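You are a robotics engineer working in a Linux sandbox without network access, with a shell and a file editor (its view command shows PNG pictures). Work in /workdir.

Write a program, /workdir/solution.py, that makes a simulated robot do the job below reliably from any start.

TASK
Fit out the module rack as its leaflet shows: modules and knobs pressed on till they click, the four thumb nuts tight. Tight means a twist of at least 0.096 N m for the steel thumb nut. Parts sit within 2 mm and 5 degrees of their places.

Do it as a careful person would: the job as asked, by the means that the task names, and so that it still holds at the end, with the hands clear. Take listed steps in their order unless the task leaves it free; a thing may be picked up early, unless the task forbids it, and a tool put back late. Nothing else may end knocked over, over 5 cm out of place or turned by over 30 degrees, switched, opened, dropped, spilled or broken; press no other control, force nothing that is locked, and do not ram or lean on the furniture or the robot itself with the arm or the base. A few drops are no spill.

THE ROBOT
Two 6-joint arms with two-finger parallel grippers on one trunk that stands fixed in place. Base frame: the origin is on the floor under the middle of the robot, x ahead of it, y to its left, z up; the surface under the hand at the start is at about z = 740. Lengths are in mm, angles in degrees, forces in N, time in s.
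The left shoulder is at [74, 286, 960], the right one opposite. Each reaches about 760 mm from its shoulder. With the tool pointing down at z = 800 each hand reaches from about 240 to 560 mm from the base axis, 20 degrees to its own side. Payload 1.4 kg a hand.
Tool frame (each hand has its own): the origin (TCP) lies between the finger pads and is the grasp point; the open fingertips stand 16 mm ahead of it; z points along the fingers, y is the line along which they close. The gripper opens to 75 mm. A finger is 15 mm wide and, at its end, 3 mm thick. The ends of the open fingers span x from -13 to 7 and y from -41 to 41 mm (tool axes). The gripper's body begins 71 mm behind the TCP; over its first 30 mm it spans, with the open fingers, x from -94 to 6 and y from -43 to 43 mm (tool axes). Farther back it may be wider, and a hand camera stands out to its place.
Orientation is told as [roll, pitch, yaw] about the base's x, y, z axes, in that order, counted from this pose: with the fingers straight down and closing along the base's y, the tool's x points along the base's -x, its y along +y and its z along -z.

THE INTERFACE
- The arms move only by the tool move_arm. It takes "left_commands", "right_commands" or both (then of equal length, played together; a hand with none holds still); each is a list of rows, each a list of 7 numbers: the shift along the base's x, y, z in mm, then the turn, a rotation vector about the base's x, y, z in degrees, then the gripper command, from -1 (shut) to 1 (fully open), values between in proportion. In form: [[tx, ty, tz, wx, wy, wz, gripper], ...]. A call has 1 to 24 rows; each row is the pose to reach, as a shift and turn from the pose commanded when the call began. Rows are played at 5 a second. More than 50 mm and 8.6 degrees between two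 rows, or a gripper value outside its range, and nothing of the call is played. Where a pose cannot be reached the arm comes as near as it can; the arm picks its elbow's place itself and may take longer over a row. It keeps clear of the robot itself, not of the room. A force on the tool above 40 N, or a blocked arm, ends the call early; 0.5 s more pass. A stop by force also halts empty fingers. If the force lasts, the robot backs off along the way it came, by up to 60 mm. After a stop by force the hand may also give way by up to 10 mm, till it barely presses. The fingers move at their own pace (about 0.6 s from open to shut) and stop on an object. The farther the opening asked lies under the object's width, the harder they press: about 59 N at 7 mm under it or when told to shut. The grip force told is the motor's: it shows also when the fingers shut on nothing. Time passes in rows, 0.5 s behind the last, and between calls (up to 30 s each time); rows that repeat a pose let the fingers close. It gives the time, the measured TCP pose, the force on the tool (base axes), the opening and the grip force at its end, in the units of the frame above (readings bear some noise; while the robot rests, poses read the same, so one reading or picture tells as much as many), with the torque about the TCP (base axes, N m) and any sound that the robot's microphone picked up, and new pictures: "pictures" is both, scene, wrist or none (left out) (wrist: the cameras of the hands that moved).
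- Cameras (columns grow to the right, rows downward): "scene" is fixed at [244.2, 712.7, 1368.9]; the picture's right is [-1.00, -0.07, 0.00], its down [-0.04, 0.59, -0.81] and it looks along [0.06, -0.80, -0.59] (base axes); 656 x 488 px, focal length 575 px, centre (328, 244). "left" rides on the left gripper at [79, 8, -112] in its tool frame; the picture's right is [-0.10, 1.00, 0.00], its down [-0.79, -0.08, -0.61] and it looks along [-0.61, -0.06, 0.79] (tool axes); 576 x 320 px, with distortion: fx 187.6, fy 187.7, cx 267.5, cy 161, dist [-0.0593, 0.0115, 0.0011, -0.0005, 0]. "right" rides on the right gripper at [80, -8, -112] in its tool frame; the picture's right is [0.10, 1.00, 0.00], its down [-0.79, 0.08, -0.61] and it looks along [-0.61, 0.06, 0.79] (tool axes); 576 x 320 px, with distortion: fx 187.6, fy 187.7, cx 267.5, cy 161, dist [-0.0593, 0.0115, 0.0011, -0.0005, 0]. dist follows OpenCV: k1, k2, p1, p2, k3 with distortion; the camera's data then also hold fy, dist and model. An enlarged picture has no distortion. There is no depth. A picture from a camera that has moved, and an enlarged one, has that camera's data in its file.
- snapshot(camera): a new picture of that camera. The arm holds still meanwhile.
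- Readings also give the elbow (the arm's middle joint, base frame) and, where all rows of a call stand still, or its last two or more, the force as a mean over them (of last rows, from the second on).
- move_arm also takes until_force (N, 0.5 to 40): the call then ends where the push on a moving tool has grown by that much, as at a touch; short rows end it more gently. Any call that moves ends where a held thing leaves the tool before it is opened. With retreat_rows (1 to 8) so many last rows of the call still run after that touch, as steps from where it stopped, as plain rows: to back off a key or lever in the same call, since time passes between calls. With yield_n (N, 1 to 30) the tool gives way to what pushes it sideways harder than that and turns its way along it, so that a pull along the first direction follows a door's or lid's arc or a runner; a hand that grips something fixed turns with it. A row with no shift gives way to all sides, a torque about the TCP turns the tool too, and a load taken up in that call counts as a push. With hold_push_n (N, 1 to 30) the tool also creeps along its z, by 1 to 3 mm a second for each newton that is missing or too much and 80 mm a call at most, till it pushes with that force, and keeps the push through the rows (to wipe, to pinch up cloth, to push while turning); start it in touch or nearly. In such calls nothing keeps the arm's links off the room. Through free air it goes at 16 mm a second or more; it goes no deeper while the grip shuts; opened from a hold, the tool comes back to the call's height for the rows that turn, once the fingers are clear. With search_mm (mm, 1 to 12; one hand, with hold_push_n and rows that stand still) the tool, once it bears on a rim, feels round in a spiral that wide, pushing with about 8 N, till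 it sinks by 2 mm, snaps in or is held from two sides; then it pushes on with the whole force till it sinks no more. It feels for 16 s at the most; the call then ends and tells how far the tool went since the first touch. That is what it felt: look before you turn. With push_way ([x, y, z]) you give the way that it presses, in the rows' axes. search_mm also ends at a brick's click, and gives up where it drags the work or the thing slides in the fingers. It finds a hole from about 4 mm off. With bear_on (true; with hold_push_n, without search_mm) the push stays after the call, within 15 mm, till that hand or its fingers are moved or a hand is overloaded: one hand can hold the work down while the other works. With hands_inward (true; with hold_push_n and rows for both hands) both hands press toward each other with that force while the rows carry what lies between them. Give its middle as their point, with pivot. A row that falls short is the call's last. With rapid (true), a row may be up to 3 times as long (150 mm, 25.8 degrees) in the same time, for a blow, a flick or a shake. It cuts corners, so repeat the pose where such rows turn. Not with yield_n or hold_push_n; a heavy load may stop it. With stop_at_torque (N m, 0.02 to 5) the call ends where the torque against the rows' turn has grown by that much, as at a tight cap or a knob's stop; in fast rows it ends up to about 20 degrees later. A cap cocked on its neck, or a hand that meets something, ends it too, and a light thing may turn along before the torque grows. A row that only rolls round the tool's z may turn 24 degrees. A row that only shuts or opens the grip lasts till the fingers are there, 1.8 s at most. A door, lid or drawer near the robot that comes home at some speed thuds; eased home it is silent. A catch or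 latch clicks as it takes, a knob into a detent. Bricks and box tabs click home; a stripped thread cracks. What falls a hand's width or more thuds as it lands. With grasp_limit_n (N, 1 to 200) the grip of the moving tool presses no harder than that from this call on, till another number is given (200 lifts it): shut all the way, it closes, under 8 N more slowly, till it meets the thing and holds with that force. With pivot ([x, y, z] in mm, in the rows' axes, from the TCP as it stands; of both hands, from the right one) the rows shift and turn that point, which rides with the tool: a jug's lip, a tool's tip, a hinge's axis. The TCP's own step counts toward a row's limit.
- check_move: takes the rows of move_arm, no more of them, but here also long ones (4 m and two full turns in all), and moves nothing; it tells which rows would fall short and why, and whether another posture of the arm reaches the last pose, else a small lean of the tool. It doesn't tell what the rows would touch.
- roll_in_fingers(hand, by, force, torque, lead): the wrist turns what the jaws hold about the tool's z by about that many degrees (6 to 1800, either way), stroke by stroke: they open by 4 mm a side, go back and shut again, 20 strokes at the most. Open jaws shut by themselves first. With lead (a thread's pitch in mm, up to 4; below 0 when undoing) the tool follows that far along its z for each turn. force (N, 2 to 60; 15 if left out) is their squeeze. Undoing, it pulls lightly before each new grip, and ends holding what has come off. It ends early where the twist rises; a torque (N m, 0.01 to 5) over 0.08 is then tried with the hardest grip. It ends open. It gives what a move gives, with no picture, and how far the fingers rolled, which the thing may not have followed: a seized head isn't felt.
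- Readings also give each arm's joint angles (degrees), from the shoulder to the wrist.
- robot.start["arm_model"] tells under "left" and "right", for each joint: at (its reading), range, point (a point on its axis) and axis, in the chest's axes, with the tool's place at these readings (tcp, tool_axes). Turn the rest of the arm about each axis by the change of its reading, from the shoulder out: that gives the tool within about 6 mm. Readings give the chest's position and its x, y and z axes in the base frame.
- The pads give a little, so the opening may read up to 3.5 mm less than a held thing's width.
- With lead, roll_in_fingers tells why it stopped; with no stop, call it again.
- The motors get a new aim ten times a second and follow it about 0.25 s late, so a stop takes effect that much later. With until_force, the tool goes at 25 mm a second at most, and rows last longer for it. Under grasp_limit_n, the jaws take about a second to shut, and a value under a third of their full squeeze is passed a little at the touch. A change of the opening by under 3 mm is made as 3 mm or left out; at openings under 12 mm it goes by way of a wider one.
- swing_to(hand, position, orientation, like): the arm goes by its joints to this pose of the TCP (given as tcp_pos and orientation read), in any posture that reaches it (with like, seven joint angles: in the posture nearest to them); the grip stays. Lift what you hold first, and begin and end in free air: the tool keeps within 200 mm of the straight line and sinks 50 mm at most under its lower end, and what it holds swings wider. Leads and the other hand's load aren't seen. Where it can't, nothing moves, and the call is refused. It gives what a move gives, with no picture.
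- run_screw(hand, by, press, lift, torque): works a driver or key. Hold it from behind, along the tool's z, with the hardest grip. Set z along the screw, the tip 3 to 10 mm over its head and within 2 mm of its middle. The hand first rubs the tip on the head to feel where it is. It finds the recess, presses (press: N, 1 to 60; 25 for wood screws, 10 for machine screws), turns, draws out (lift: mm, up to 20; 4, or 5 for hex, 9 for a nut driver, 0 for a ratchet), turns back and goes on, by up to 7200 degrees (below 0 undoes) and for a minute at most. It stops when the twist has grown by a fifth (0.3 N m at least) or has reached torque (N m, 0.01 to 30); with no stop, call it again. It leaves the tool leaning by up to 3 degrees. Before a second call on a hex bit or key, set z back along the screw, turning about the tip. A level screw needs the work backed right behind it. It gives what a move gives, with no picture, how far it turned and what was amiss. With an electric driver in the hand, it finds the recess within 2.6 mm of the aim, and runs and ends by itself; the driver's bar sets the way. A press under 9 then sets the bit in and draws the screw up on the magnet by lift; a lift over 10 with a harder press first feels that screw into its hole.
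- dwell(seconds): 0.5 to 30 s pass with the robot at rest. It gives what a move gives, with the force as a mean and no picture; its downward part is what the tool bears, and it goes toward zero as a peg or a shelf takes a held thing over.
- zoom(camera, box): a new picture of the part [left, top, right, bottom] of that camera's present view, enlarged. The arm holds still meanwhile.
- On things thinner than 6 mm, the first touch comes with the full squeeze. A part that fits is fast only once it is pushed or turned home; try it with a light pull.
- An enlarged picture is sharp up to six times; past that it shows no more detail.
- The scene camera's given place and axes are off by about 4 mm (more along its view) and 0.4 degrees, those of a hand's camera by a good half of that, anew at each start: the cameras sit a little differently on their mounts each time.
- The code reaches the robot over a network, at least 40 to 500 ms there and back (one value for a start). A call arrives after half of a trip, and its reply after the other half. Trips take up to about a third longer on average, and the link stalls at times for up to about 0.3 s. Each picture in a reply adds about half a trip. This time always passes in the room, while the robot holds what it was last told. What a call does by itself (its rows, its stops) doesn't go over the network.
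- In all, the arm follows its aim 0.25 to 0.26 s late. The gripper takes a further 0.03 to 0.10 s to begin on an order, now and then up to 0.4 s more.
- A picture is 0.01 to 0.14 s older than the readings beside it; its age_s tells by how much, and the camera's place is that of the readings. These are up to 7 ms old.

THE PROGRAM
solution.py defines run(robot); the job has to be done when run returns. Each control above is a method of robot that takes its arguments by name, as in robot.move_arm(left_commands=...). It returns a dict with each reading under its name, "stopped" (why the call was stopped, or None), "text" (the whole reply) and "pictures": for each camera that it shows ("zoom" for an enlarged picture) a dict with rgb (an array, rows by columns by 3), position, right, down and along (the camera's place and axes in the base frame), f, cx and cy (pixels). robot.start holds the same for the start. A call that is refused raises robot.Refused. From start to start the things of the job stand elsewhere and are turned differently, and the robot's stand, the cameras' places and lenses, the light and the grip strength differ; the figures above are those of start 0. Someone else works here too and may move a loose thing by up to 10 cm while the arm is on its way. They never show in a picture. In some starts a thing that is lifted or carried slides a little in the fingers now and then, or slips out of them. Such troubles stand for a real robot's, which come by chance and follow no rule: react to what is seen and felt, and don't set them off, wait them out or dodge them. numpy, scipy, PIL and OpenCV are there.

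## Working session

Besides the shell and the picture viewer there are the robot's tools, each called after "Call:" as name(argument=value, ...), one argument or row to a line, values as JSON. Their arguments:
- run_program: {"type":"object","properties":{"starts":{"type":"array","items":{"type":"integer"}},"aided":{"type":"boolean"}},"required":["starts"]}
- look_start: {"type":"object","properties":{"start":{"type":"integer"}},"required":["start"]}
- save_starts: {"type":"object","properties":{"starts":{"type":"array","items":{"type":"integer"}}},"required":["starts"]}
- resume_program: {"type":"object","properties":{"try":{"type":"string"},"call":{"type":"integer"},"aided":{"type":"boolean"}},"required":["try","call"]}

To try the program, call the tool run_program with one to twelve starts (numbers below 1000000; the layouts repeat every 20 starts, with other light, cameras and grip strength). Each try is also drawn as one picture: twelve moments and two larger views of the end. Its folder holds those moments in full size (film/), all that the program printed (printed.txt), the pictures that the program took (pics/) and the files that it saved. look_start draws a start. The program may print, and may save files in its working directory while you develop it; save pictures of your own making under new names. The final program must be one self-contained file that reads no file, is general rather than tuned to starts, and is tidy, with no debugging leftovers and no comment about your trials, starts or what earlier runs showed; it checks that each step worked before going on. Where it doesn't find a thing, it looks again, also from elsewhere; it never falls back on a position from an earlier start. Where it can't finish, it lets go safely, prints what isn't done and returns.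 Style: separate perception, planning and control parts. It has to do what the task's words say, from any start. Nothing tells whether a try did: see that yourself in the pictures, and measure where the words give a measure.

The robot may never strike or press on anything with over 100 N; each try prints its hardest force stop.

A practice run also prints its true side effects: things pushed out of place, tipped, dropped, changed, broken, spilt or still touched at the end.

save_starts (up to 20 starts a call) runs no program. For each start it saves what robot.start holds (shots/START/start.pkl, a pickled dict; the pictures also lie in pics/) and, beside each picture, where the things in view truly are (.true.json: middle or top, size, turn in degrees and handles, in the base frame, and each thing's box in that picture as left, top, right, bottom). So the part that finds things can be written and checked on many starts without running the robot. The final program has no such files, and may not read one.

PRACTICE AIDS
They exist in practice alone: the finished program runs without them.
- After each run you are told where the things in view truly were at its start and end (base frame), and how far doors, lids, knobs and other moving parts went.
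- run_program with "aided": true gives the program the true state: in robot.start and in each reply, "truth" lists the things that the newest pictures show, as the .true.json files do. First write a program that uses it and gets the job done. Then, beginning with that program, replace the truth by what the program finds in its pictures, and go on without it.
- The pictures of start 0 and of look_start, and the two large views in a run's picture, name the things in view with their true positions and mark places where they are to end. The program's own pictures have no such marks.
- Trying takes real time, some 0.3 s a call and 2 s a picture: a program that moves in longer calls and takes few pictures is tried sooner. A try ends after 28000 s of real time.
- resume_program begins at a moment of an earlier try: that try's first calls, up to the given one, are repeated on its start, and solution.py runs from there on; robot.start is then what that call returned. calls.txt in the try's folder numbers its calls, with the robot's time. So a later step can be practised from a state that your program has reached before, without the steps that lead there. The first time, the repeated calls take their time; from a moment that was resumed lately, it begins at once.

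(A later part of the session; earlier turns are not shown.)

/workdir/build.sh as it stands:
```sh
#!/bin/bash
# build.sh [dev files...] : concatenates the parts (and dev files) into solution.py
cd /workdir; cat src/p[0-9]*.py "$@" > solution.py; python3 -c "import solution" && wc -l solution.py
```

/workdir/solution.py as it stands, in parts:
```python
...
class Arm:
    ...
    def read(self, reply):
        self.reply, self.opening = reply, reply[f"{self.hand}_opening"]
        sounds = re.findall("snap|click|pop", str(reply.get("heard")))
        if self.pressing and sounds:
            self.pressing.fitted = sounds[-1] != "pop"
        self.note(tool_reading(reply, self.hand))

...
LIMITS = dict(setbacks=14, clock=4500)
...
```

Call:
run_program(
  starts=[521,522,530],
)

```text
start 521: the program ran to its end; ended at 1838 s after 699 calls; force stops 0; side effects: none; picture: runs/054_start521/film.png
truly, at the start (base frame, mm): red module middle [471.0, -225.0, 786.0], turned -90.0 degrees; large red knob middle [356.0, -131.0, 758.0], turned 89.0 degrees; small red knob middle [311.0, -109.0, 758.0], turned 4.0 degrees; steel thumb nut middle [261.0, -27.0, 756.0], turned 92.0 degrees; blue module middle [471.0, 190.0, 786.0], turned -90.0 degrees; large blue knob middle [283.0, 202.0, 758.0], turned -172.0 degrees; small blue knob middle [342.0, -205.0, 758.0], turned 13.0 degrees; steel thumb nut middle [420.0, 143.0, 756.0], turned -105.0 degrees; yellow module middle [471.0, -150.0, 786.0], turned -90.0 degrees; large yellow knob middle [308.0, -17.0, 758.0], turned 152.0 degrees; small yellow knob middle [419.0, -102.0, 758.0], turned -37.0 degrees; steel thumb nut middle [358.0, -25.0, 756.0], turned -121.0 degrees; green module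 middle [471.0, 265.0, 786.0], turned -90.0 degrees; large green knob middle [224.0, -140.0, 753.0], turned -50.0 degrees; small green knob middle [388.0, 335.0, 758.0], turned 6.0 degrees; steel thumb nut middle [324.0, -168.0, 756.0], turned -155.0 degrees
truly, at the end (base frame, mm): red module middle [461.0, 83.0, 799.0], turned -90.0 degrees; large red knob middle [435.0, 83.0, 826.0], turned 164.0 degrees; small red knob middle [507.0, 83.0, 826.0], turned -75.0 degrees; steel thumb nut middle [401.0, 41.0, 822.0], turned -178.0 degrees; blue module middle [461.0, 41.0, 799.0], turned -90.0 degrees; large blue knob middle [435.0, 41.0, 826.0], turned -89.0 degrees; small blue knob middle [507.0, 41.0, 826.0], turned -58.0 degrees; steel thumb nut middle [401.0, 83.0, 822.0], turned 172.0 degrees; yellow module middle [461.0, -1.0, 799.0], turned -90.0 degrees; large yellow knob middle [435.0, -1.0, 826.0], turned -97.0 degrees; small yellow knob middle [507.0, -1.0, 826.0], turned -89.0 degrees; steel thumb nut middle [393.0, 167.0, 756.0], turned -83.0 degrees; green module middle [461.0, -43.0, 799.0], turned -90.0 degrees; small green knob middle [388.0, 335.0, 758.0], turned 6.0 degrees; steel thumb nut middle [324.0, -168.0, 756.0], turned -155.0 degrees; tape tray middle [304.0, 475.0, 765.0], turned -90.0 degrees
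[95] Setback: the right arm stopped: stopped in row 6 (right hand): the held thing left the tool; the commanded pose is now the measured one.
[317] Setback: practice drop of the thumb nut.
[523] Setback: practice drop of the yellow large knob.
[575] Setback: practice drop of the red small knob.
[699] The rack is fitted out.

start 522: the program ran to its end; ended at 1820 s after 864 calls; force stops 0; side effects: none; picture: runs/054_start522/film.png
truly, at the start (base frame, mm): red module middle [471.0, -125.0, 786.0], turned -90.0 degrees; large red knob middle [310.0, 217.0, 758.0], turned 82.0 degrees; small red knob middle [557.0, 147.0, 758.0], turned 48.0 degrees; steel thumb nut middle [303.0, -19.0, 756.0], turned -49.0 degrees; blue module middle [471.0, 290.0, 786.0], turned -90.0 degrees; large blue knob middle [357.0, 244.0, 758.0], turned -153.0 degrees; steel thumb nut middle [346.0, 288.0, 756.0], turned 71.0 degrees; yellow module middle [461.0, -35.0, 770.0], turned 87.0 degrees; large yellow knob middle [293.0, 265.0, 758.0], turned -148.0 degrees; small yellow knob middle [256.0, -31.0, 758.0], turned 145.0 degrees; steel thumb nut middle [577.0, 17.0, 749.0], turned -90.0 degrees; green module middle [432.0, 410.0, 770.0], turned -64.0 degrees; large green knob middle [358.0, -133.0, 758.0], turned -127.0 degrees; small green knob middle [555.0, 351.0, 758.0], turned -46.0 degrees; steel thumb nut middle [316.0, 123.0, 756.0], turned 97.0 degrees; module rack middle [461.0, 120.0, 787.0], turned -90.0 degrees
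truly, at the end (base frame, mm): red module middle [461.0, 183.0, 799.0], turned -90.0 degrees; large red knob middle [435.0, 183.0, 826.0], turned 65.0 degrees; small red knob middle [507.0, 183.0, 826.0], turned 5.0 degrees; steel thumb nut middle [331.0, 154.0, 756.0], turned 142.0 degrees; blue module middle [461.0, 141.0, 799.0], turned -90.0 degrees; large blue knob middle [435.0, 141.0, 826.0], turned 118.0 degrees; small blue knob middle [507.0, 141.0, 826.0], turned 100.0 degrees; steel thumb nut middle [401.0, 183.0, 822.0], turned 172.0 degrees; yellow module middle [461.0, 99.0, 799.0], turned -90.0 degrees; large yellow knob middle [435.0, 99.0, 826.0], turned 167.0 degrees; small yellow knob middle [507.0, 99.0, 826.0], turned 154.0 degrees; steel thumb nut middle [401.0, 141.0, 822.0], turned 169.0 degrees; green module middle [461.0, 57.0, 799.0], turned -90.0 degrees; large green knob middle [358.0, -133.0, 758.0], turned -127.0 degrees; small green knob middle [555.0, 351.0, 758.0], turned -46.0 degrees; steel thumb nut middle [343.0, 172.0, 756.0], turned 92.0 degrees
[77] Setback: the left arm stopped: stopped in row 7 (left hand): the held thing left the tool; the commanded pose is now the measured one.
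[342] Setback: the thumb nut is not as it was last seen.
[393] Setback: practice drop of the thumb nut.
[623] Setback: practice drop of the yellow large knob.
[695] Setback: practice drop of the red small knob.
[751] Setback: practice drop of the blue small knob.
[830] Setback: practice drop of the yellow small knob.
[864] The rack is fitted out.

start 530: the program ran to its end; ended at 2275 s after 977 calls; force stops 0; side effects: none; picture: runs/054_start530/film.png
truly, at the start (base frame, mm): red module middle [571.0, -275.0, 786.0], turned -90.0 degrees; large red knob middle [375.0, 129.0, 758.0], turned -85.0 degrees; small red knob middle [454.0, 151.0, 758.0], turned 30.0 degrees; steel thumb nut middle [389.0, 81.0, 756.0], turned -147.0 degrees; blue module middle [571.0, 140.0, 786.0], turned -90.0 degrees; large blue knob middle [461.0, 106.0, 758.0], turned -139.0 degrees; small blue knob middle [310.0, -63.0, 748.0], turned 90.0 degrees; steel thumb nut middle [427.0, -29.0, 756.0], turned -102.0 degrees; yellow module middle [571.0, -200.0, 786.0], turned -90.0 degrees; large yellow knob middle [427.0, 18.0, 758.0], turned 66.0 degrees; small yellow knob middle [437.0, -74.0, 758.0], turned -120.0 degrees; steel thumb nut middle [520.0, 94.0, 756.0], turned -164.0 degrees; green module middle [502.0, 236.0, 770.0], turned 92.0 degrees; large green knob middle [311.0, -279.0, 751.0], turned -85.0 degrees; small green knob middle [356.0, 286.0, 758.0], turned -115.0 degrees; steel thumb nut middle [448.0, -188.0, 756.0], turned 78.0 degrees
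truly, at the end (base frame, mm): red module middle [561.0, 33.0, 799.0], turned -90.0 degrees; large red knob middle [535.0, 33.0, 826.0], turned 3.0 degrees; small red knob middle [607.0, 33.0, 826.0], turned -149.0 degrees; steel thumb nut middle [372.0, 57.0, 760.0], turned -168.0 degrees; blue module middle [561.0, -9.0, 799.0], turned -90.0 degrees; large blue knob middle [535.0, -9.0, 826.0], turned 149.0 degrees; small blue knob middle [607.0, -9.0, 826.0], turned -10.0 degrees; steel thumb nut middle [501.0, -9.0, 822.0], turned -130.0 degrees; yellow module middle [561.0, -51.0, 799.0], turned -90.0 degrees; large yellow knob middle [535.0, -51.0, 826.0], turned 121.0 degrees; small yellow knob middle [607.0, -51.0, 826.0], turned 165.0 degrees; steel thumb nut middle [501.0, 33.0, 822.0], turned -78.0 degrees; green module middle [561.0, -93.0, 799.0], turned -90.0 degrees; large green knob middle [311.0, -279.0, 751.0], turned -85.0 degrees; small green knob middle [356.0, 286.0, 758.0], turned -115.0 degrees; steel thumb nut middle [448.0, -188.0, 756.0], turned 78.0 degrees
[365] Setback: practice drop of the thumb nut.
[583] Setback: practice drop of the yellow large knob.
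[679] Setback: practice drop of the red small knob.
[778] Setback: the blue small knob has shifted in the fingers.
[809] Setback: practice drop of the blue small knob.
[884] Setback: practice drop of the yellow small knob.
[977] The rack is fitted out.
```

```bash
cd /workdir; for s in 521 522 530; do echo == $s; grep -n -A7 DROPPED runs/054_start$s/*.txt | grep -v calls.txt | cut -c1-210 | sed 's/^runs[^ ]*txt.//' | head -50; done | head -120; cat tmp/dev.py | head -60
```

```text
== 521
415:[314] DROPPED thumb nut [-58.6  23.   85. ]
416-[315]    fingers F[ 0.8 -0.9  1.6] Mz 0.01 op 26.7 moved [-0.6  0.7 -1.9]
417-[316]    go [-1.1  0.6 -2.1  0.2  0.4 -0. ]
418-[317]    fingers F[-1.1 -0.6 -1.5] Mz 0.02 op 0.0 moved [ 1.8 -0.3  2.4]
419-[317] PRINT Setback: practice drop of the thumb nut.
420-[319]     see l f532 cam [ 0.2 -0.3  1.1 -0.1 -0.2  0.1] R0.48 rm0.79 bm0.74 ym0.76 gm0.72 tn0.66
421-[321]     see l f526 cam [-0.7  0.2 -0.5  0.  -0.   0. ] R0.74 rm0.79 bm0.74 ym0.81 gm0.73 tn0.79
422-[321]     verdict [-35.   0.  73.] 35 n2 thumb nut a180 0.40 0.05
--
627:[520] DROPPED yellow large knob [-37.3 -33.3 102.2]
628-[521]    fingers F[ 2.2 -0.1  1.9] Mz -0.03 op 29.9 moved [-1.5  1.  -1.8]
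629-[522]    go [-0.9  0.6 -2.1  0.2  0.3 -0. ]
630-[523]    fingers F[-0.4  0.5 -2. ] Mz -0.04 op 0.0 moved [ 0.2 -0.1  1.7]
631-[523] PRINT Setback: practice drop of the yellow large knob.
632-[525]     see l f532 cam [ 0.1  0.2 -0.3  0.1 -0.1  0. ] R0.76 rm0.82 bm0.78 ym0.70 gm0.80 tn0.70 tn0.73 rlk0.71 blk0.77
633-[527]     see l f521 cam [-0.   0.3  0.3  0.1 -0.2  0. ] R0.81 B0.86 rm0.78 bm0.81 ym0.76 gm0.76 tn0.71 tn0.81 tn0.83 rlk0.69 blk0.75 glk0.74 rsk0.87
634-[527]     verdict [-35.  -0.  73.] 35 n2 yellow large knob a0 0.71 0.15
--
686:[572] DROPPED red small knob [45.3 63.6 95.9]
687-[573]    fingers F[ 5.6 -3.4  0.7] Mz -0.04 op 23.9 moved [-1.5  0.6 -1. ]
688-[574]    go [-0.5  0.1 -2.4  0.1  0.3 -0. ]
689-[575]    fingers F[-0.6  1.  -2.2] Mz 0.01 op 0.0 moved [-0.4 -0.4  1.1]
690-[575] PRINT Setback: practice drop of the red small knob.
691-[577]     see l f532 cam [-0.2 -0.1 -0.1  0.2 -0.1  0. ] R0.84 rm0.80 bm0.77 ym0.77 gm0.82 tn0.77 tn0.73 rlk0.76 blk0.75 ylk0.80
692-[579]     see l f539 cam [-0.4 -0.2  0.1  0.  -0.2  0. ] R0.69 B0.85 rm0.76 bm0.66 ym0.78 gm0.70 rlk0.71 blk0.78 ylk0.78
693-[579]     verdict [35. 64. 73.] 35 n2 red small knob a89 0.33 0.00
== 522
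424:[390] DROPPED thumb nut [-71.   36.2  97.3]
425-[391]    fingers F[ 2.1 -1.8 -0.2] Mz 0.05 op 26.6 moved [-0.   0.2  0.1]
426-[392]    go [ 0.2  1.5  2.   0.1  0.2 -0.1]
427-[393]    fingers F[ 0.7 -0.8 -1.9] Mz -0.02 op 0.0 moved [ 0.3 -0.1  0.4]
428-[393] PRINT Setback: practice drop of the thumb nut.
429-[395]     see l f529 cam [ 0.7  0.5  0.4 -0.2 -0.1 -0.1] R0.51 rm0.80 bm0.75 ym0.81 tn0.70 blk0.54
430-[397]     see l f517 cam [-0.6 -0.2 -0.2  0.  -0.1  0. ] R0.76 B0.86 rm0.79 bm0.73 ym0.78 gm0.66 tn0.81 gsk0.84
431-[397]     verdict [-35.  64.  73.] 35 n2 thumb nut a90 0.40 0.08
--
649:[620] DROPPED yellow large knob [-27.  -21.2  96.9]
650-[621]    fingers F[-0.8  1.8  1.3] Mz -0.04 op 29.7 moved [-0.1 -0.2 -0.7]
651-[622]    go [-1.3  0.5 -2.6  0.2  0.5 -0. ]
652-[623]    fingers F[ 0.9  0.5 -1.8] Mz -0.01 op 0.0 moved [ 0.8 -0.4  2.1]
653-[623] PRINT Setback: practice drop of the yellow large knob.
654-[625]     see l f524 cam [ 0.3 -0.  -0.6  0.   0.   0. ] R0.63 B0.85 rm0.83 bm0.80 ym0.64 gm0.79 tn0.77 tn0.75 rlk0.73 blk0.75 gsk0.82
655-[627]     see l f510 cam [-0.1  0.1  0.  -0.  -0.1 -0. ] R0.66 B0.86 rm0.76 bm0.77 ym0.75 gm0.77 tn0.79 blk0.75 ysk0.85
656-[627]     verdict [-35.  -0.  73.] 35 n2 yellow large knob a89 0.67 0.28
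--
728:[692] DROPPED red small knob [ 59.   69.2 103.5]
729-[693]    fingers F[-2.2  0.7  0.5] Mz 0.01 op 23.8 moved [ 0.1 -0.  -0.2]
730-[694]    go [0.5 0.5 0.3 0.  0.1 0.1]
731-[695]    fingers F[ 7.3 -2.1  1.2] Mz 0.04 op 0.0 moved [ 1.3 -0.3  1.9]
732-[695] PRINT Setback: practice drop of the red small knob.
733-[697]     see l f540 cam [-0.6  0.3  0.2 -0.1 -0.2 -0.1] R0.75 B0.85 rm0.68 bm0.77 tn0.81 rlk0.70 blk0.76
734-[699]     see l f540 cam [-0.9 -0.1 -0.4  0.1 -0.1 -0.1] R0.82 B0.84 rm0.78 bm0.74 ym0.81 gm0.57 rlk0.75 blk0.77 ylk0.72 gsk0.82
735-[699]     verdict [35. 64. 73.] 35 n2 red small knob a0 0.67 0.18
--
790:[748] DROPPED blue small knob [40.9 21.9 93.8]
791-[749]    fingers F[-3.9 -3.2  0.5] Mz -0.04 op 23.8 moved [ 0.7 -0.1 -0.4]
792-[750]    go [-0.2 -1.6 -6.7 -0.5  0.6 -0.1]
793-[751]    fingers F[-0.5 -0.1 -2. ] Mz -0.02 op 0.0 moved [0.5 0.4 1.1]
794-[751] PRINT Setback: practice drop of the blue small knob.
795-[755]     see l f528 cam [-0.7 -0.1  0.1 -0.  -0.1 -0. ] R0.61 rm0.83 bm0.73 ym0.75 gm0.76 tn0.63 rlk0.77 blk0.74 ylk0.78 rsk0.74
796-[758]     see l f518 cam [-0.7  0.3  0.4  0.2 -0.1  0.1] R0.71 B0.86 rm0.80 bm0.73 ym0.78 gm0.80 rlk0.74 blk0.76 ylk0.78
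797-[758]     verdict [35.  0. 73.] 35 n2 blue small knob a90 0.65 0.28
--
869:[827] DROPPED yellow small knob [62.7 -8.3 99.8]
870-[828]    fingers F[-3.3  0.6 -0.4] Mz 0.07 op 23.8 moved [0.1 0.2 0.1]
871-[829]    go [-1.7  0.9 -4.3  0.1  0.5  0. ]
872-[830]    fingers F[-0.2  0.7 -0.5] Mz 0.04 op 0.0 moved [ 0.6 -0.3  1.3]
873-[830] PRINT Setback: practice drop of the yellow small knob.
874-[832]     see l f530 cam [-0.   0.1 -0.   0.2  0.   0. ] R0.68 B0.86 rm0.82 bm0.71 ym0.75 gm0.79 blk0.75 ylk0.78 bsk0.78
875-[834]     see l f526 cam [-0.1 -0.1 -0.3 -0.  -0.1  0. ] R0.79 rm0.81 bm0.73 ym0.76 gm0.75 rlk0.74 blk0.68 ylk0.70 rsk0.73 bsk0.76
876-[834]     verdict [35.  0. 73.] 35 n2 yellow small knob a0 0.68 0.15
== 530
410:[362] DROPPED thumb nut [-55.6  23.5  90.2]
411-[363]    fingers F[-0.3  0.7  0.4] Mz 0.03 op 26.7 moved [-0. -0.  0.]
412-[364]    go [-0.5 -0.5 -2.  -0.2  0.2 -0.1]
413-[365]    fingers F[ 2.6  1.3 -0.6] Mz 0.03 op 0.0 moved [0.4 0.2 0.4]
414-[365] PRINT Setback: practice drop of the thumb nut.
415-[367]     see r f522 cam [ 2.1  0.3 -0.1  0.1  0.2  0. ] R0.52 rm0.80 bm0.76 ym0.80 gm0.78 tn0.71 tn0.80 ylk0.63 ysk0.54
416-[372]     see l f543 cam [-0.6  0.7  0.5  0.1 -0.1  0. ] R0.69 rm0.79 bm0.75 ym0.82 gm0.77 tn0.75 tn0.76 tn0.85 ysk0.83
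417-[372]     verdict [-35.  -0.  73.] 35 n2 thumb nut a90 0.72 0.15
--
629:[580] DROPPED yellow large knob [-23.9 -18.7 100.9]
630-[581]    fingers F[-0.4 -0.3 -0.2] Mz 0.0 op 29.8 moved [0.1 0.1 0.4]
631-[582]    go [ 1.1  0.3 -0.3  0.  -0.1  0. ]
632-[583]    fingers F[-0.9 -0.4 -1.2] Mz -0.01 op 0.0 moved [0.2 0.  0.5]
633-[583] PRINT Setback: practice drop of the yellow large knob.
634-[585]     see r f531 cam [-1.   0.1  0.  -0.   0.2 -0.1] R0.78 B0.85 rm0.82 bm0.76 ym0.74 gm0.78 tn0.74 tn0.73 rlk0.75 blk0.76
635-[588]     see r f517 cam [ 1.4  0.2  0.3 -0.1 -0.  -0. ] R0.57 rm0.79 bm0.75 ym0.69 gm0.81 tn0.76 tn0.81 rlk0.77 blk0.73
636-[588]     verdict [-35.  -0.  73.] 35 n2 yellow large knob a90 0.68 0.13
--
724:[676] DROPPED red small knob [46.3 62.7 99.7]
725-[677]    fingers F[-0.6 -0.2  0.8] Mz 0.05 op 23.7 moved [ 0.6 -0.2 -0. ]
726-[678]    go [-0.1  0.1 -3.8  0.1  0.2 -0. ]
727-[679]    fingers F[-0.2 -1.3 -1. ] Mz 0.0 op 0.0 moved [ 0.2 -0.1  0. ]
728-[679] PRINT Setback: practice drop of the red small knob.
729-[681]     see l f527 cam [ 0.2 -0.4 -0.4  0.1 -0.   0. ] R0.74 B0.86 rm0.75 bm0.76 ym0.82 gm0.73 tn0.77 tn0.78 rlk0.78 blk0.74 ylk0.81
730-[686]     see r f514 cam [-0.8  0.2  0.3  0.1 -0.1  0. ] R0.66 B0.85 rm0.73 bm0.77 ym0.80 gm0.63 rlk0.73 blk0.75 ylk0.78
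731-[686]     verdict [35. 64. 73.] 35 n2 red small knob a89 0.61 0.00
--
849:[806] DROPPED blue small knob [ 25.3  37.5 102.5]
850-[807]    fingers F[ 0.1 -0.3  0.2] Mz 0.0 op 23.9 moved [-0.3  0.  -0.4]
851-[808]    go [-1.1 -0.6 -1.9 -0.1  0.2 -0. ]
852-[809]    fingers F[-2.4 -1.2 -2. ] Mz 0.04 op 0.0 moved [0.8 0.5 4.4]
853-[809] PRINT Setback: practice drop of the blue small knob.
854-[811]     see r f514 cam [ 0.4  0.1 -0.4 -0.1  0.  -0.1] R0.76 B0.85 rm0.74 bm0.77 tn0.78 tn0.74 rlk0.73 blk0.69 rsk0.73
855-[816]     see l f538 cam [-0.   0.6 -0.3  0.  -0.1  0. ] R0.70 B0.85 rm0.81 bm0.75 ym0.83 gm0.74 tn0.77 tn0.78 rlk0.76 blk0.74 ylk0.81 rsk0.74
856-[816]     verdict [35. 64. 73.] 35 n2 blue small knob a0 0.69 0.16
--
930:[881] DROPPED yellow small knob [ 18.4 -15.7 103.5]
931-[882]    fingers F[ 2.2 -0.1 -0.5] Mz 0.05 op 23.7 moved [-0.2  0.1  0. ]
932-[883]    go [-2.  -0.9 -3.2 -0.1  0.3  0. ]
933-[884]    fingers F[-2.2 -1.9 -2.5] Mz 0.02 op 0.0 moved [1.1 0.5 4.7]
934-[884] PRINT Setback: practice drop of the yellow small knob.
935-[886]     see r f537 cam [-0.   0.3 -0.9 -0.   0.1  0. ] R0.72 B0.85 rm0.79 bm0.82 ym0.62 gm0.76 tn0.70 rlk0.75 blk0.71 ylk0.68 rsk0.74 bsk0.71
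936-[891]     see l f517 cam [-0.2 -0.1 -0.3 -0.1 -0.  -0. ] R0.79 rm0.78 bm0.81 ym0.67 gm0.79 rlk0.73 blk0.76 ylk0.76 rsk0.75 bsk0.76
937-[891]     verdict [35.  0. 73.] 35 n2 yellow small knob a90 0.62 0.10


# ---- development harness ----
import pickle, time, traceback, builtins
np.set_printoptions(precision=1, suppress=True, linewidth=200)
D6 = np.array([1, 1, 1, 57.3, 57.3, 57.3])
SPY = []; JOB = []
def log(*a):
    with open('trace.txt', 'a') as f: builtins.print('[%d]' % (len(SPY[0].log) - 1), *[('%.2f' % x if isinstance(x, (float, np.floating)) else x) for x in a], file=f)
class Abort(BaseException): pass
LIMITS = dict(setbacks=14, clock=4500)
def print(*a):
    log('PRINT', *a); builtins.print('[%d]' % (len(SPY[0].log) - 1), *a); LIMITS['setbacks'] -= 1
class Spy:
    def __init__(s, robot):
        s._r = robot; s.start = robot.start; s.Refused = robot.Refused; s.log = [('start', {}, s.strip(robot.start), None)]; SPY[:] = [s]; s.clock = 0
    def strip(s, r):
        d = {k: v for k, v in r.items() if k not in ('pictures', 'text')}
        d['pictures'] = {c: {k: v for k, v in p.items() if k != 'rgb'} for c, p in r.get('pictures', {}).items()}
        return d
    def __getattr__(s, name):
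        def call(**kw):
            if LIMITS['setbacks'] < 0 or s.clock > LIMITS['clock']: raise Abort()
            r = getattr(s._r, name)(**kw); s.log.append((name, kw, s.strip(r), {})); s.clock = r.get('clock', s.clock)
            if name != 'zoom' and name != 'snapshot' and extras(r): log('    !', extras(r))
            return r
        return call
    def save(s): pickle.dump(s.log, open('log.pkl', 'wb'))
def extras(r):
    usual = ('tcp_pos','orientation','contact_force','moment','opening','grip_force','joint angles','elbow','chest','clock','text','truth','pictures','allow a turn','mean force','stops so far','stopped in row')
    return {k: v for k, v in r.items() if v is not None and not any(u in k for u in usual)}
def status(arm):
    r = arm.reply; h = arm.hand
    return f"F{np.array(r[h+'_contact_force'])} Mz {r[h+'_moment'][2]} op {r[h+'_opening']}"
def overlay(world, p, name):
    solids = world.solids() + [p.hand]; E = Edges(p, solids, range(len(solids))).search(3)
    im = np.ascontiguousarray(np.clip(p.image[:, :, ::-1] * 1.3, 0, 255).astype(np.uint8)); miss, w, _ = E.compare([T for _, T in solids], 1.0)
    for px, ww in zip(E.pixels, w): cv2.circle(im, tuple(int(v) for v in np.round(px * 16)), 14, (0, 255, 0) if ww > .4 else (255, 0, 255), -1, cv2.LINE_AA, 4)
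    cv2.imwrite(name, im, [cv2.IMWRITE_JPEG_QUALITY, 85])
def short(t): return ''.join(w[0] for w in str(t).split()) if t.kind not in ('rack','board') else t.kind[0].upper()
def inrack(world, p): return carry(inverse(world.pose(world.rack)), p)
def tilt_of(T): return 'a%.0f' % (np.arccos(np.clip(T[2, 2], -1, 1)) / DEG)
def hpose(T): return 'yaw%.0f tilt%.0f roll%.0f' % (np.arctan2(-T[0, 1], T[1, 1]) / DEG, np.arcsin(-T[2, 0]) / DEG, np.arcsin(T[2, 1]) / DEG)
def dump(world):
    for t in world.parts:
        if t.found: log('PART', str(t).replace(' ', '_'), inrack(world, world.middle(t)), tilt_of(world.pose(t)), t.score, 'sure' * t.sure, 'fitted' * t.fitted)
def wrap(cls, name, after=None, before=None):
    old = getattr(cls, name) if cls else globals()[name]
    def new(*a, **k):
        t0 = time.process_time(); m = before(*a, **k) if before else None
        r = old(*a, **k)
        if after: after(r, m, time.process_time() - t0, *a, **k)
        return r
    setattr(cls, name, new) if cls else globals().__setitem__(name, new)
def _saw(sc, m, cpu, w, picture, hand, opening):
    held = w.held(hand)
    log('    see', hand[0], 'f%.0f' % picture.f, 'cam', twist_to(m[0], picture.T) * D6, ' '.join(short(t) + '%.2f' % v for t, v in sc.items()), *(['held', twist_to(m[1], held.local) * D6] if held else []))
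    overlay(w, picture, 'o%04d.jpg' % (len(SPY[0].log) - 1))
wrap(World, 'observe', _saw, lambda w, p, h, o: (w.camera(h), w.held(h).local if w.held(h) else None))
wrap(Verdict, '__init__', lambda r, m, cpu, v, w, things, place, pics, span, *a: v.score and log('    verdict', inrack(w, place).round(), span, 'n%d' % len(v.views), v.thing, tilt_of(v.fit.T), v.score, v.lead, *(["cpu", cpu] if cpu > 3 else [])))
```

```bash
cd /workdir; sed -n 422,440p runs/054_start521/trace.txt | cut -c1-200; echo ...; sed -n 693,712p runs/054_start521/trace.txt | cut -c1-200; ./build.sh; python3 -c "import ast;ast.parse(open('solution.py').read())"; grep -c "LIMITS\|practice\|trace.txt" solution.py; awk 'length>120' solution.py | wc -l
```

```text
[321]     verdict [-35.   0.  73.] 35 n2 thumb nut a180 0.40 0.05
[323]     see l f534 cam [-0.5  0.7  0.7 -0.  -0.1  0.1] R0.74 rm0.74 bm0.76 tn0.71 ylk0.81
[326]     see l f517 cam [-0.1 -0.3  0.   0.  -0.1 -0.1] R0.71 B0.85 rm0.77 bm0.75 ym0.80 tn0.79 gsk0.86
[326]     verdict [-35.  64.  73.] 35 n2 thumb nut a90 0.68 0.15
[326]  PANELS thumb nut [-56.  32.  75.] cpu 5.69
[328]     see l f691 cam [-0.5 -0.4 -0.2  0.1  0.  -0.1] R0.60 rm0.81 bm0.75 ym0.63 tn0.62
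[328]     verdict [-56.  32.  75.] 12 n1 thumb nut a0 0.43 0.01
[330]     see l f694 cam [-0.1 -0.4  0.2 -0.1 -0.  -0.1] R0.64 rm0.77 bm0.72 ym0.82 tn0.76
[330]     verdict [-56.  32.  75.] 12 n2 thumb nut a90 0.53 0.01
[333]     see l f707 cam [-0.2  0.   0.1  0.1 -0.2  0. ] R0.69 rm0.82 bm0.78 ym0.80 gm0.70 tn0.71 tn0.75 ylk0.83 rsk0.88
[333]     verdict [-56.  32.  75.] 12 n3 thumb nut a90 0.64 0.10
[333]  examined thumb nut [-56.1  32.3  74.8] a90 0.74
[333]  PLAN thumb nut via cost 9.5/1.5 left w18/34 yaw-105 tilt45 roll0 -> [-69. 147.   2.] a20 yaw70 tilt-25 roll0 cpu 1
[335]     see l f542 cam [-0.3  0.2 -0.3 -0.1  0.   0. ] R0.69 B0.83 rm0.83 bm0.79 ym0.81 gm0.77 tn0.73 tn0.80 tn0.79 tn0.82 ylk0.86 glk0.79 rsk0.87 bsk0.83
[336]    go [-0.2  1.   0.1 -0.   0.   0.1]
[337]     see l f731 cam [ 0.4  0.5 -0.1  0.1 -0.   0.1] R0.79 B0.84 rm0.77 bm0.80 ym0.78 gm0.75 tn0.63 tn0.76 tn0.75 tn0.84 ylk0.84 glk0.74 rsk0.85 bsk0.85
[338]    dip [-0.3 -1.8  0.3 -0.1 -0.1 -0.2] F[0.4 0.9 1.7] Mz 0.0 op 34.1
[339]    fingers F[2.  0.2 2.8] Mz 0.01 op 17.8 moved [ 0.3 -0.3 -1.2]
[340]     see l f740 cam [-0.1  0.1 -0.1 -0.1  0.  -0. ] R0.77 B0.85 rm0.75 bm0.80 ym0.76 gm0.81 tn0.61 tn0.75 tn0.84 ylk0.86 glk0.70 held [ 0.7 -0.1  0.2  0.3 -1.2  0.3]
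...
[579]     verdict [35. 64. 73.] 35 n2 red small knob a89 0.33 0.00
[581]     see l f523 cam [ 0.2 -0.1  0.3 -0.  -0.  -0. ] R0.79 rm0.77 bm0.80 ym0.83 gm0.72 rlk0.73 blk0.76
[584]     see l f541 cam [-0.1  0.4 -0.1  0.  -0.1  0. ] R0.77 B0.84 rm0.83 bm0.79 ym0.82 gm0.78 tn0.78 tn0.83 rlk0.80 blk0.74 ylk0.81
[584]     verdict [35.  0. 73.] 35 n2 red small knob a90 0.62 0.10
[584]  PANELS red small knob [25. 12. 73.] cpu 4.85
[586]     see l f687 cam [-0.2  0.1  0.1  0.1 -0.   0.1] rm0.80 bm0.70 ym0.75 gm0.77 ylk0.68
[586]     verdict [25. 12. 73.] 12 n1 red small knob a90 0.56 0.05
[588]     see l f699 cam [-0.3 -0.1  0.1  0.  -0.1 -0. ] R0.79 rm0.80 bm0.69 ym0.74 gm0.84 rlk0.73 blk0.74
[588]     verdict [25. 12. 73.] 12 n2 red small knob a90 0.62 0.06
[590]     see l f711 cam [-0.3  0.1 -0.2  0.2 -0.   0. ] R0.78 B0.85 rm0.80 bm0.77 ym0.81 gm0.77 tn0.80 rlk0.76 blk0.74 ylk0.80
[590]     verdict [25. 12. 73.] 12 n3 red small knob a90 0.65 0.08
[590]  examined red small knob [24.8 10.9 73.2] a90 0.73
[590]  PLAN red small knob via cost 14.9/4.9 left w16/24 yaw-10 tilt30 roll0 -> [-120.   98.    2.] a20 yaw-97 tilt-40 roll0 cpu 1
[592]     see l f542 cam [-0.4 -0.2 -0.6 -0.1 -0.2 -0. ] R0.83 rm0.84 bm0.75 ym0.76 gm0.84 rlk0.77 blk0.70 ylk0.72 rsk0.71
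[593]    go [ 1.1 -1.4  4.7 -0.3 -0.5 -0.4]
[594]     see l f730 cam [-0.2 -0.2  0.5 -0.  -0.1  0. ] rm0.79 bm0.74 ym0.72 gm0.82 blk0.78 ylk0.71 rsk0.63
[595]    go [-0.3  0.6 -0.9  0.2 -0.1  0.1]
[596]    dip [-1.1 -1.5 -1.  -0.6  0.2 -0.1] F[ 0.5 -1.2  2.4] Mz -0.04 op 24.1
[597]    fingers F[-0.2  0.9  3.1] Mz -0.02 op 15.0 moved [ 0.3  0.4 -0.2]
[598]     see l f740 cam [ 0.4  0.7  0.1 -0.  -0.1  0.1] rm0.76 bm0.61 ym0.71 gm0.76 rlk0.79 blk0.52 ylk0.71 rsk0.33 held [ 0.5 -0.1  0.2  0.   0.   0.1]
3161 solution.py
0
0
```

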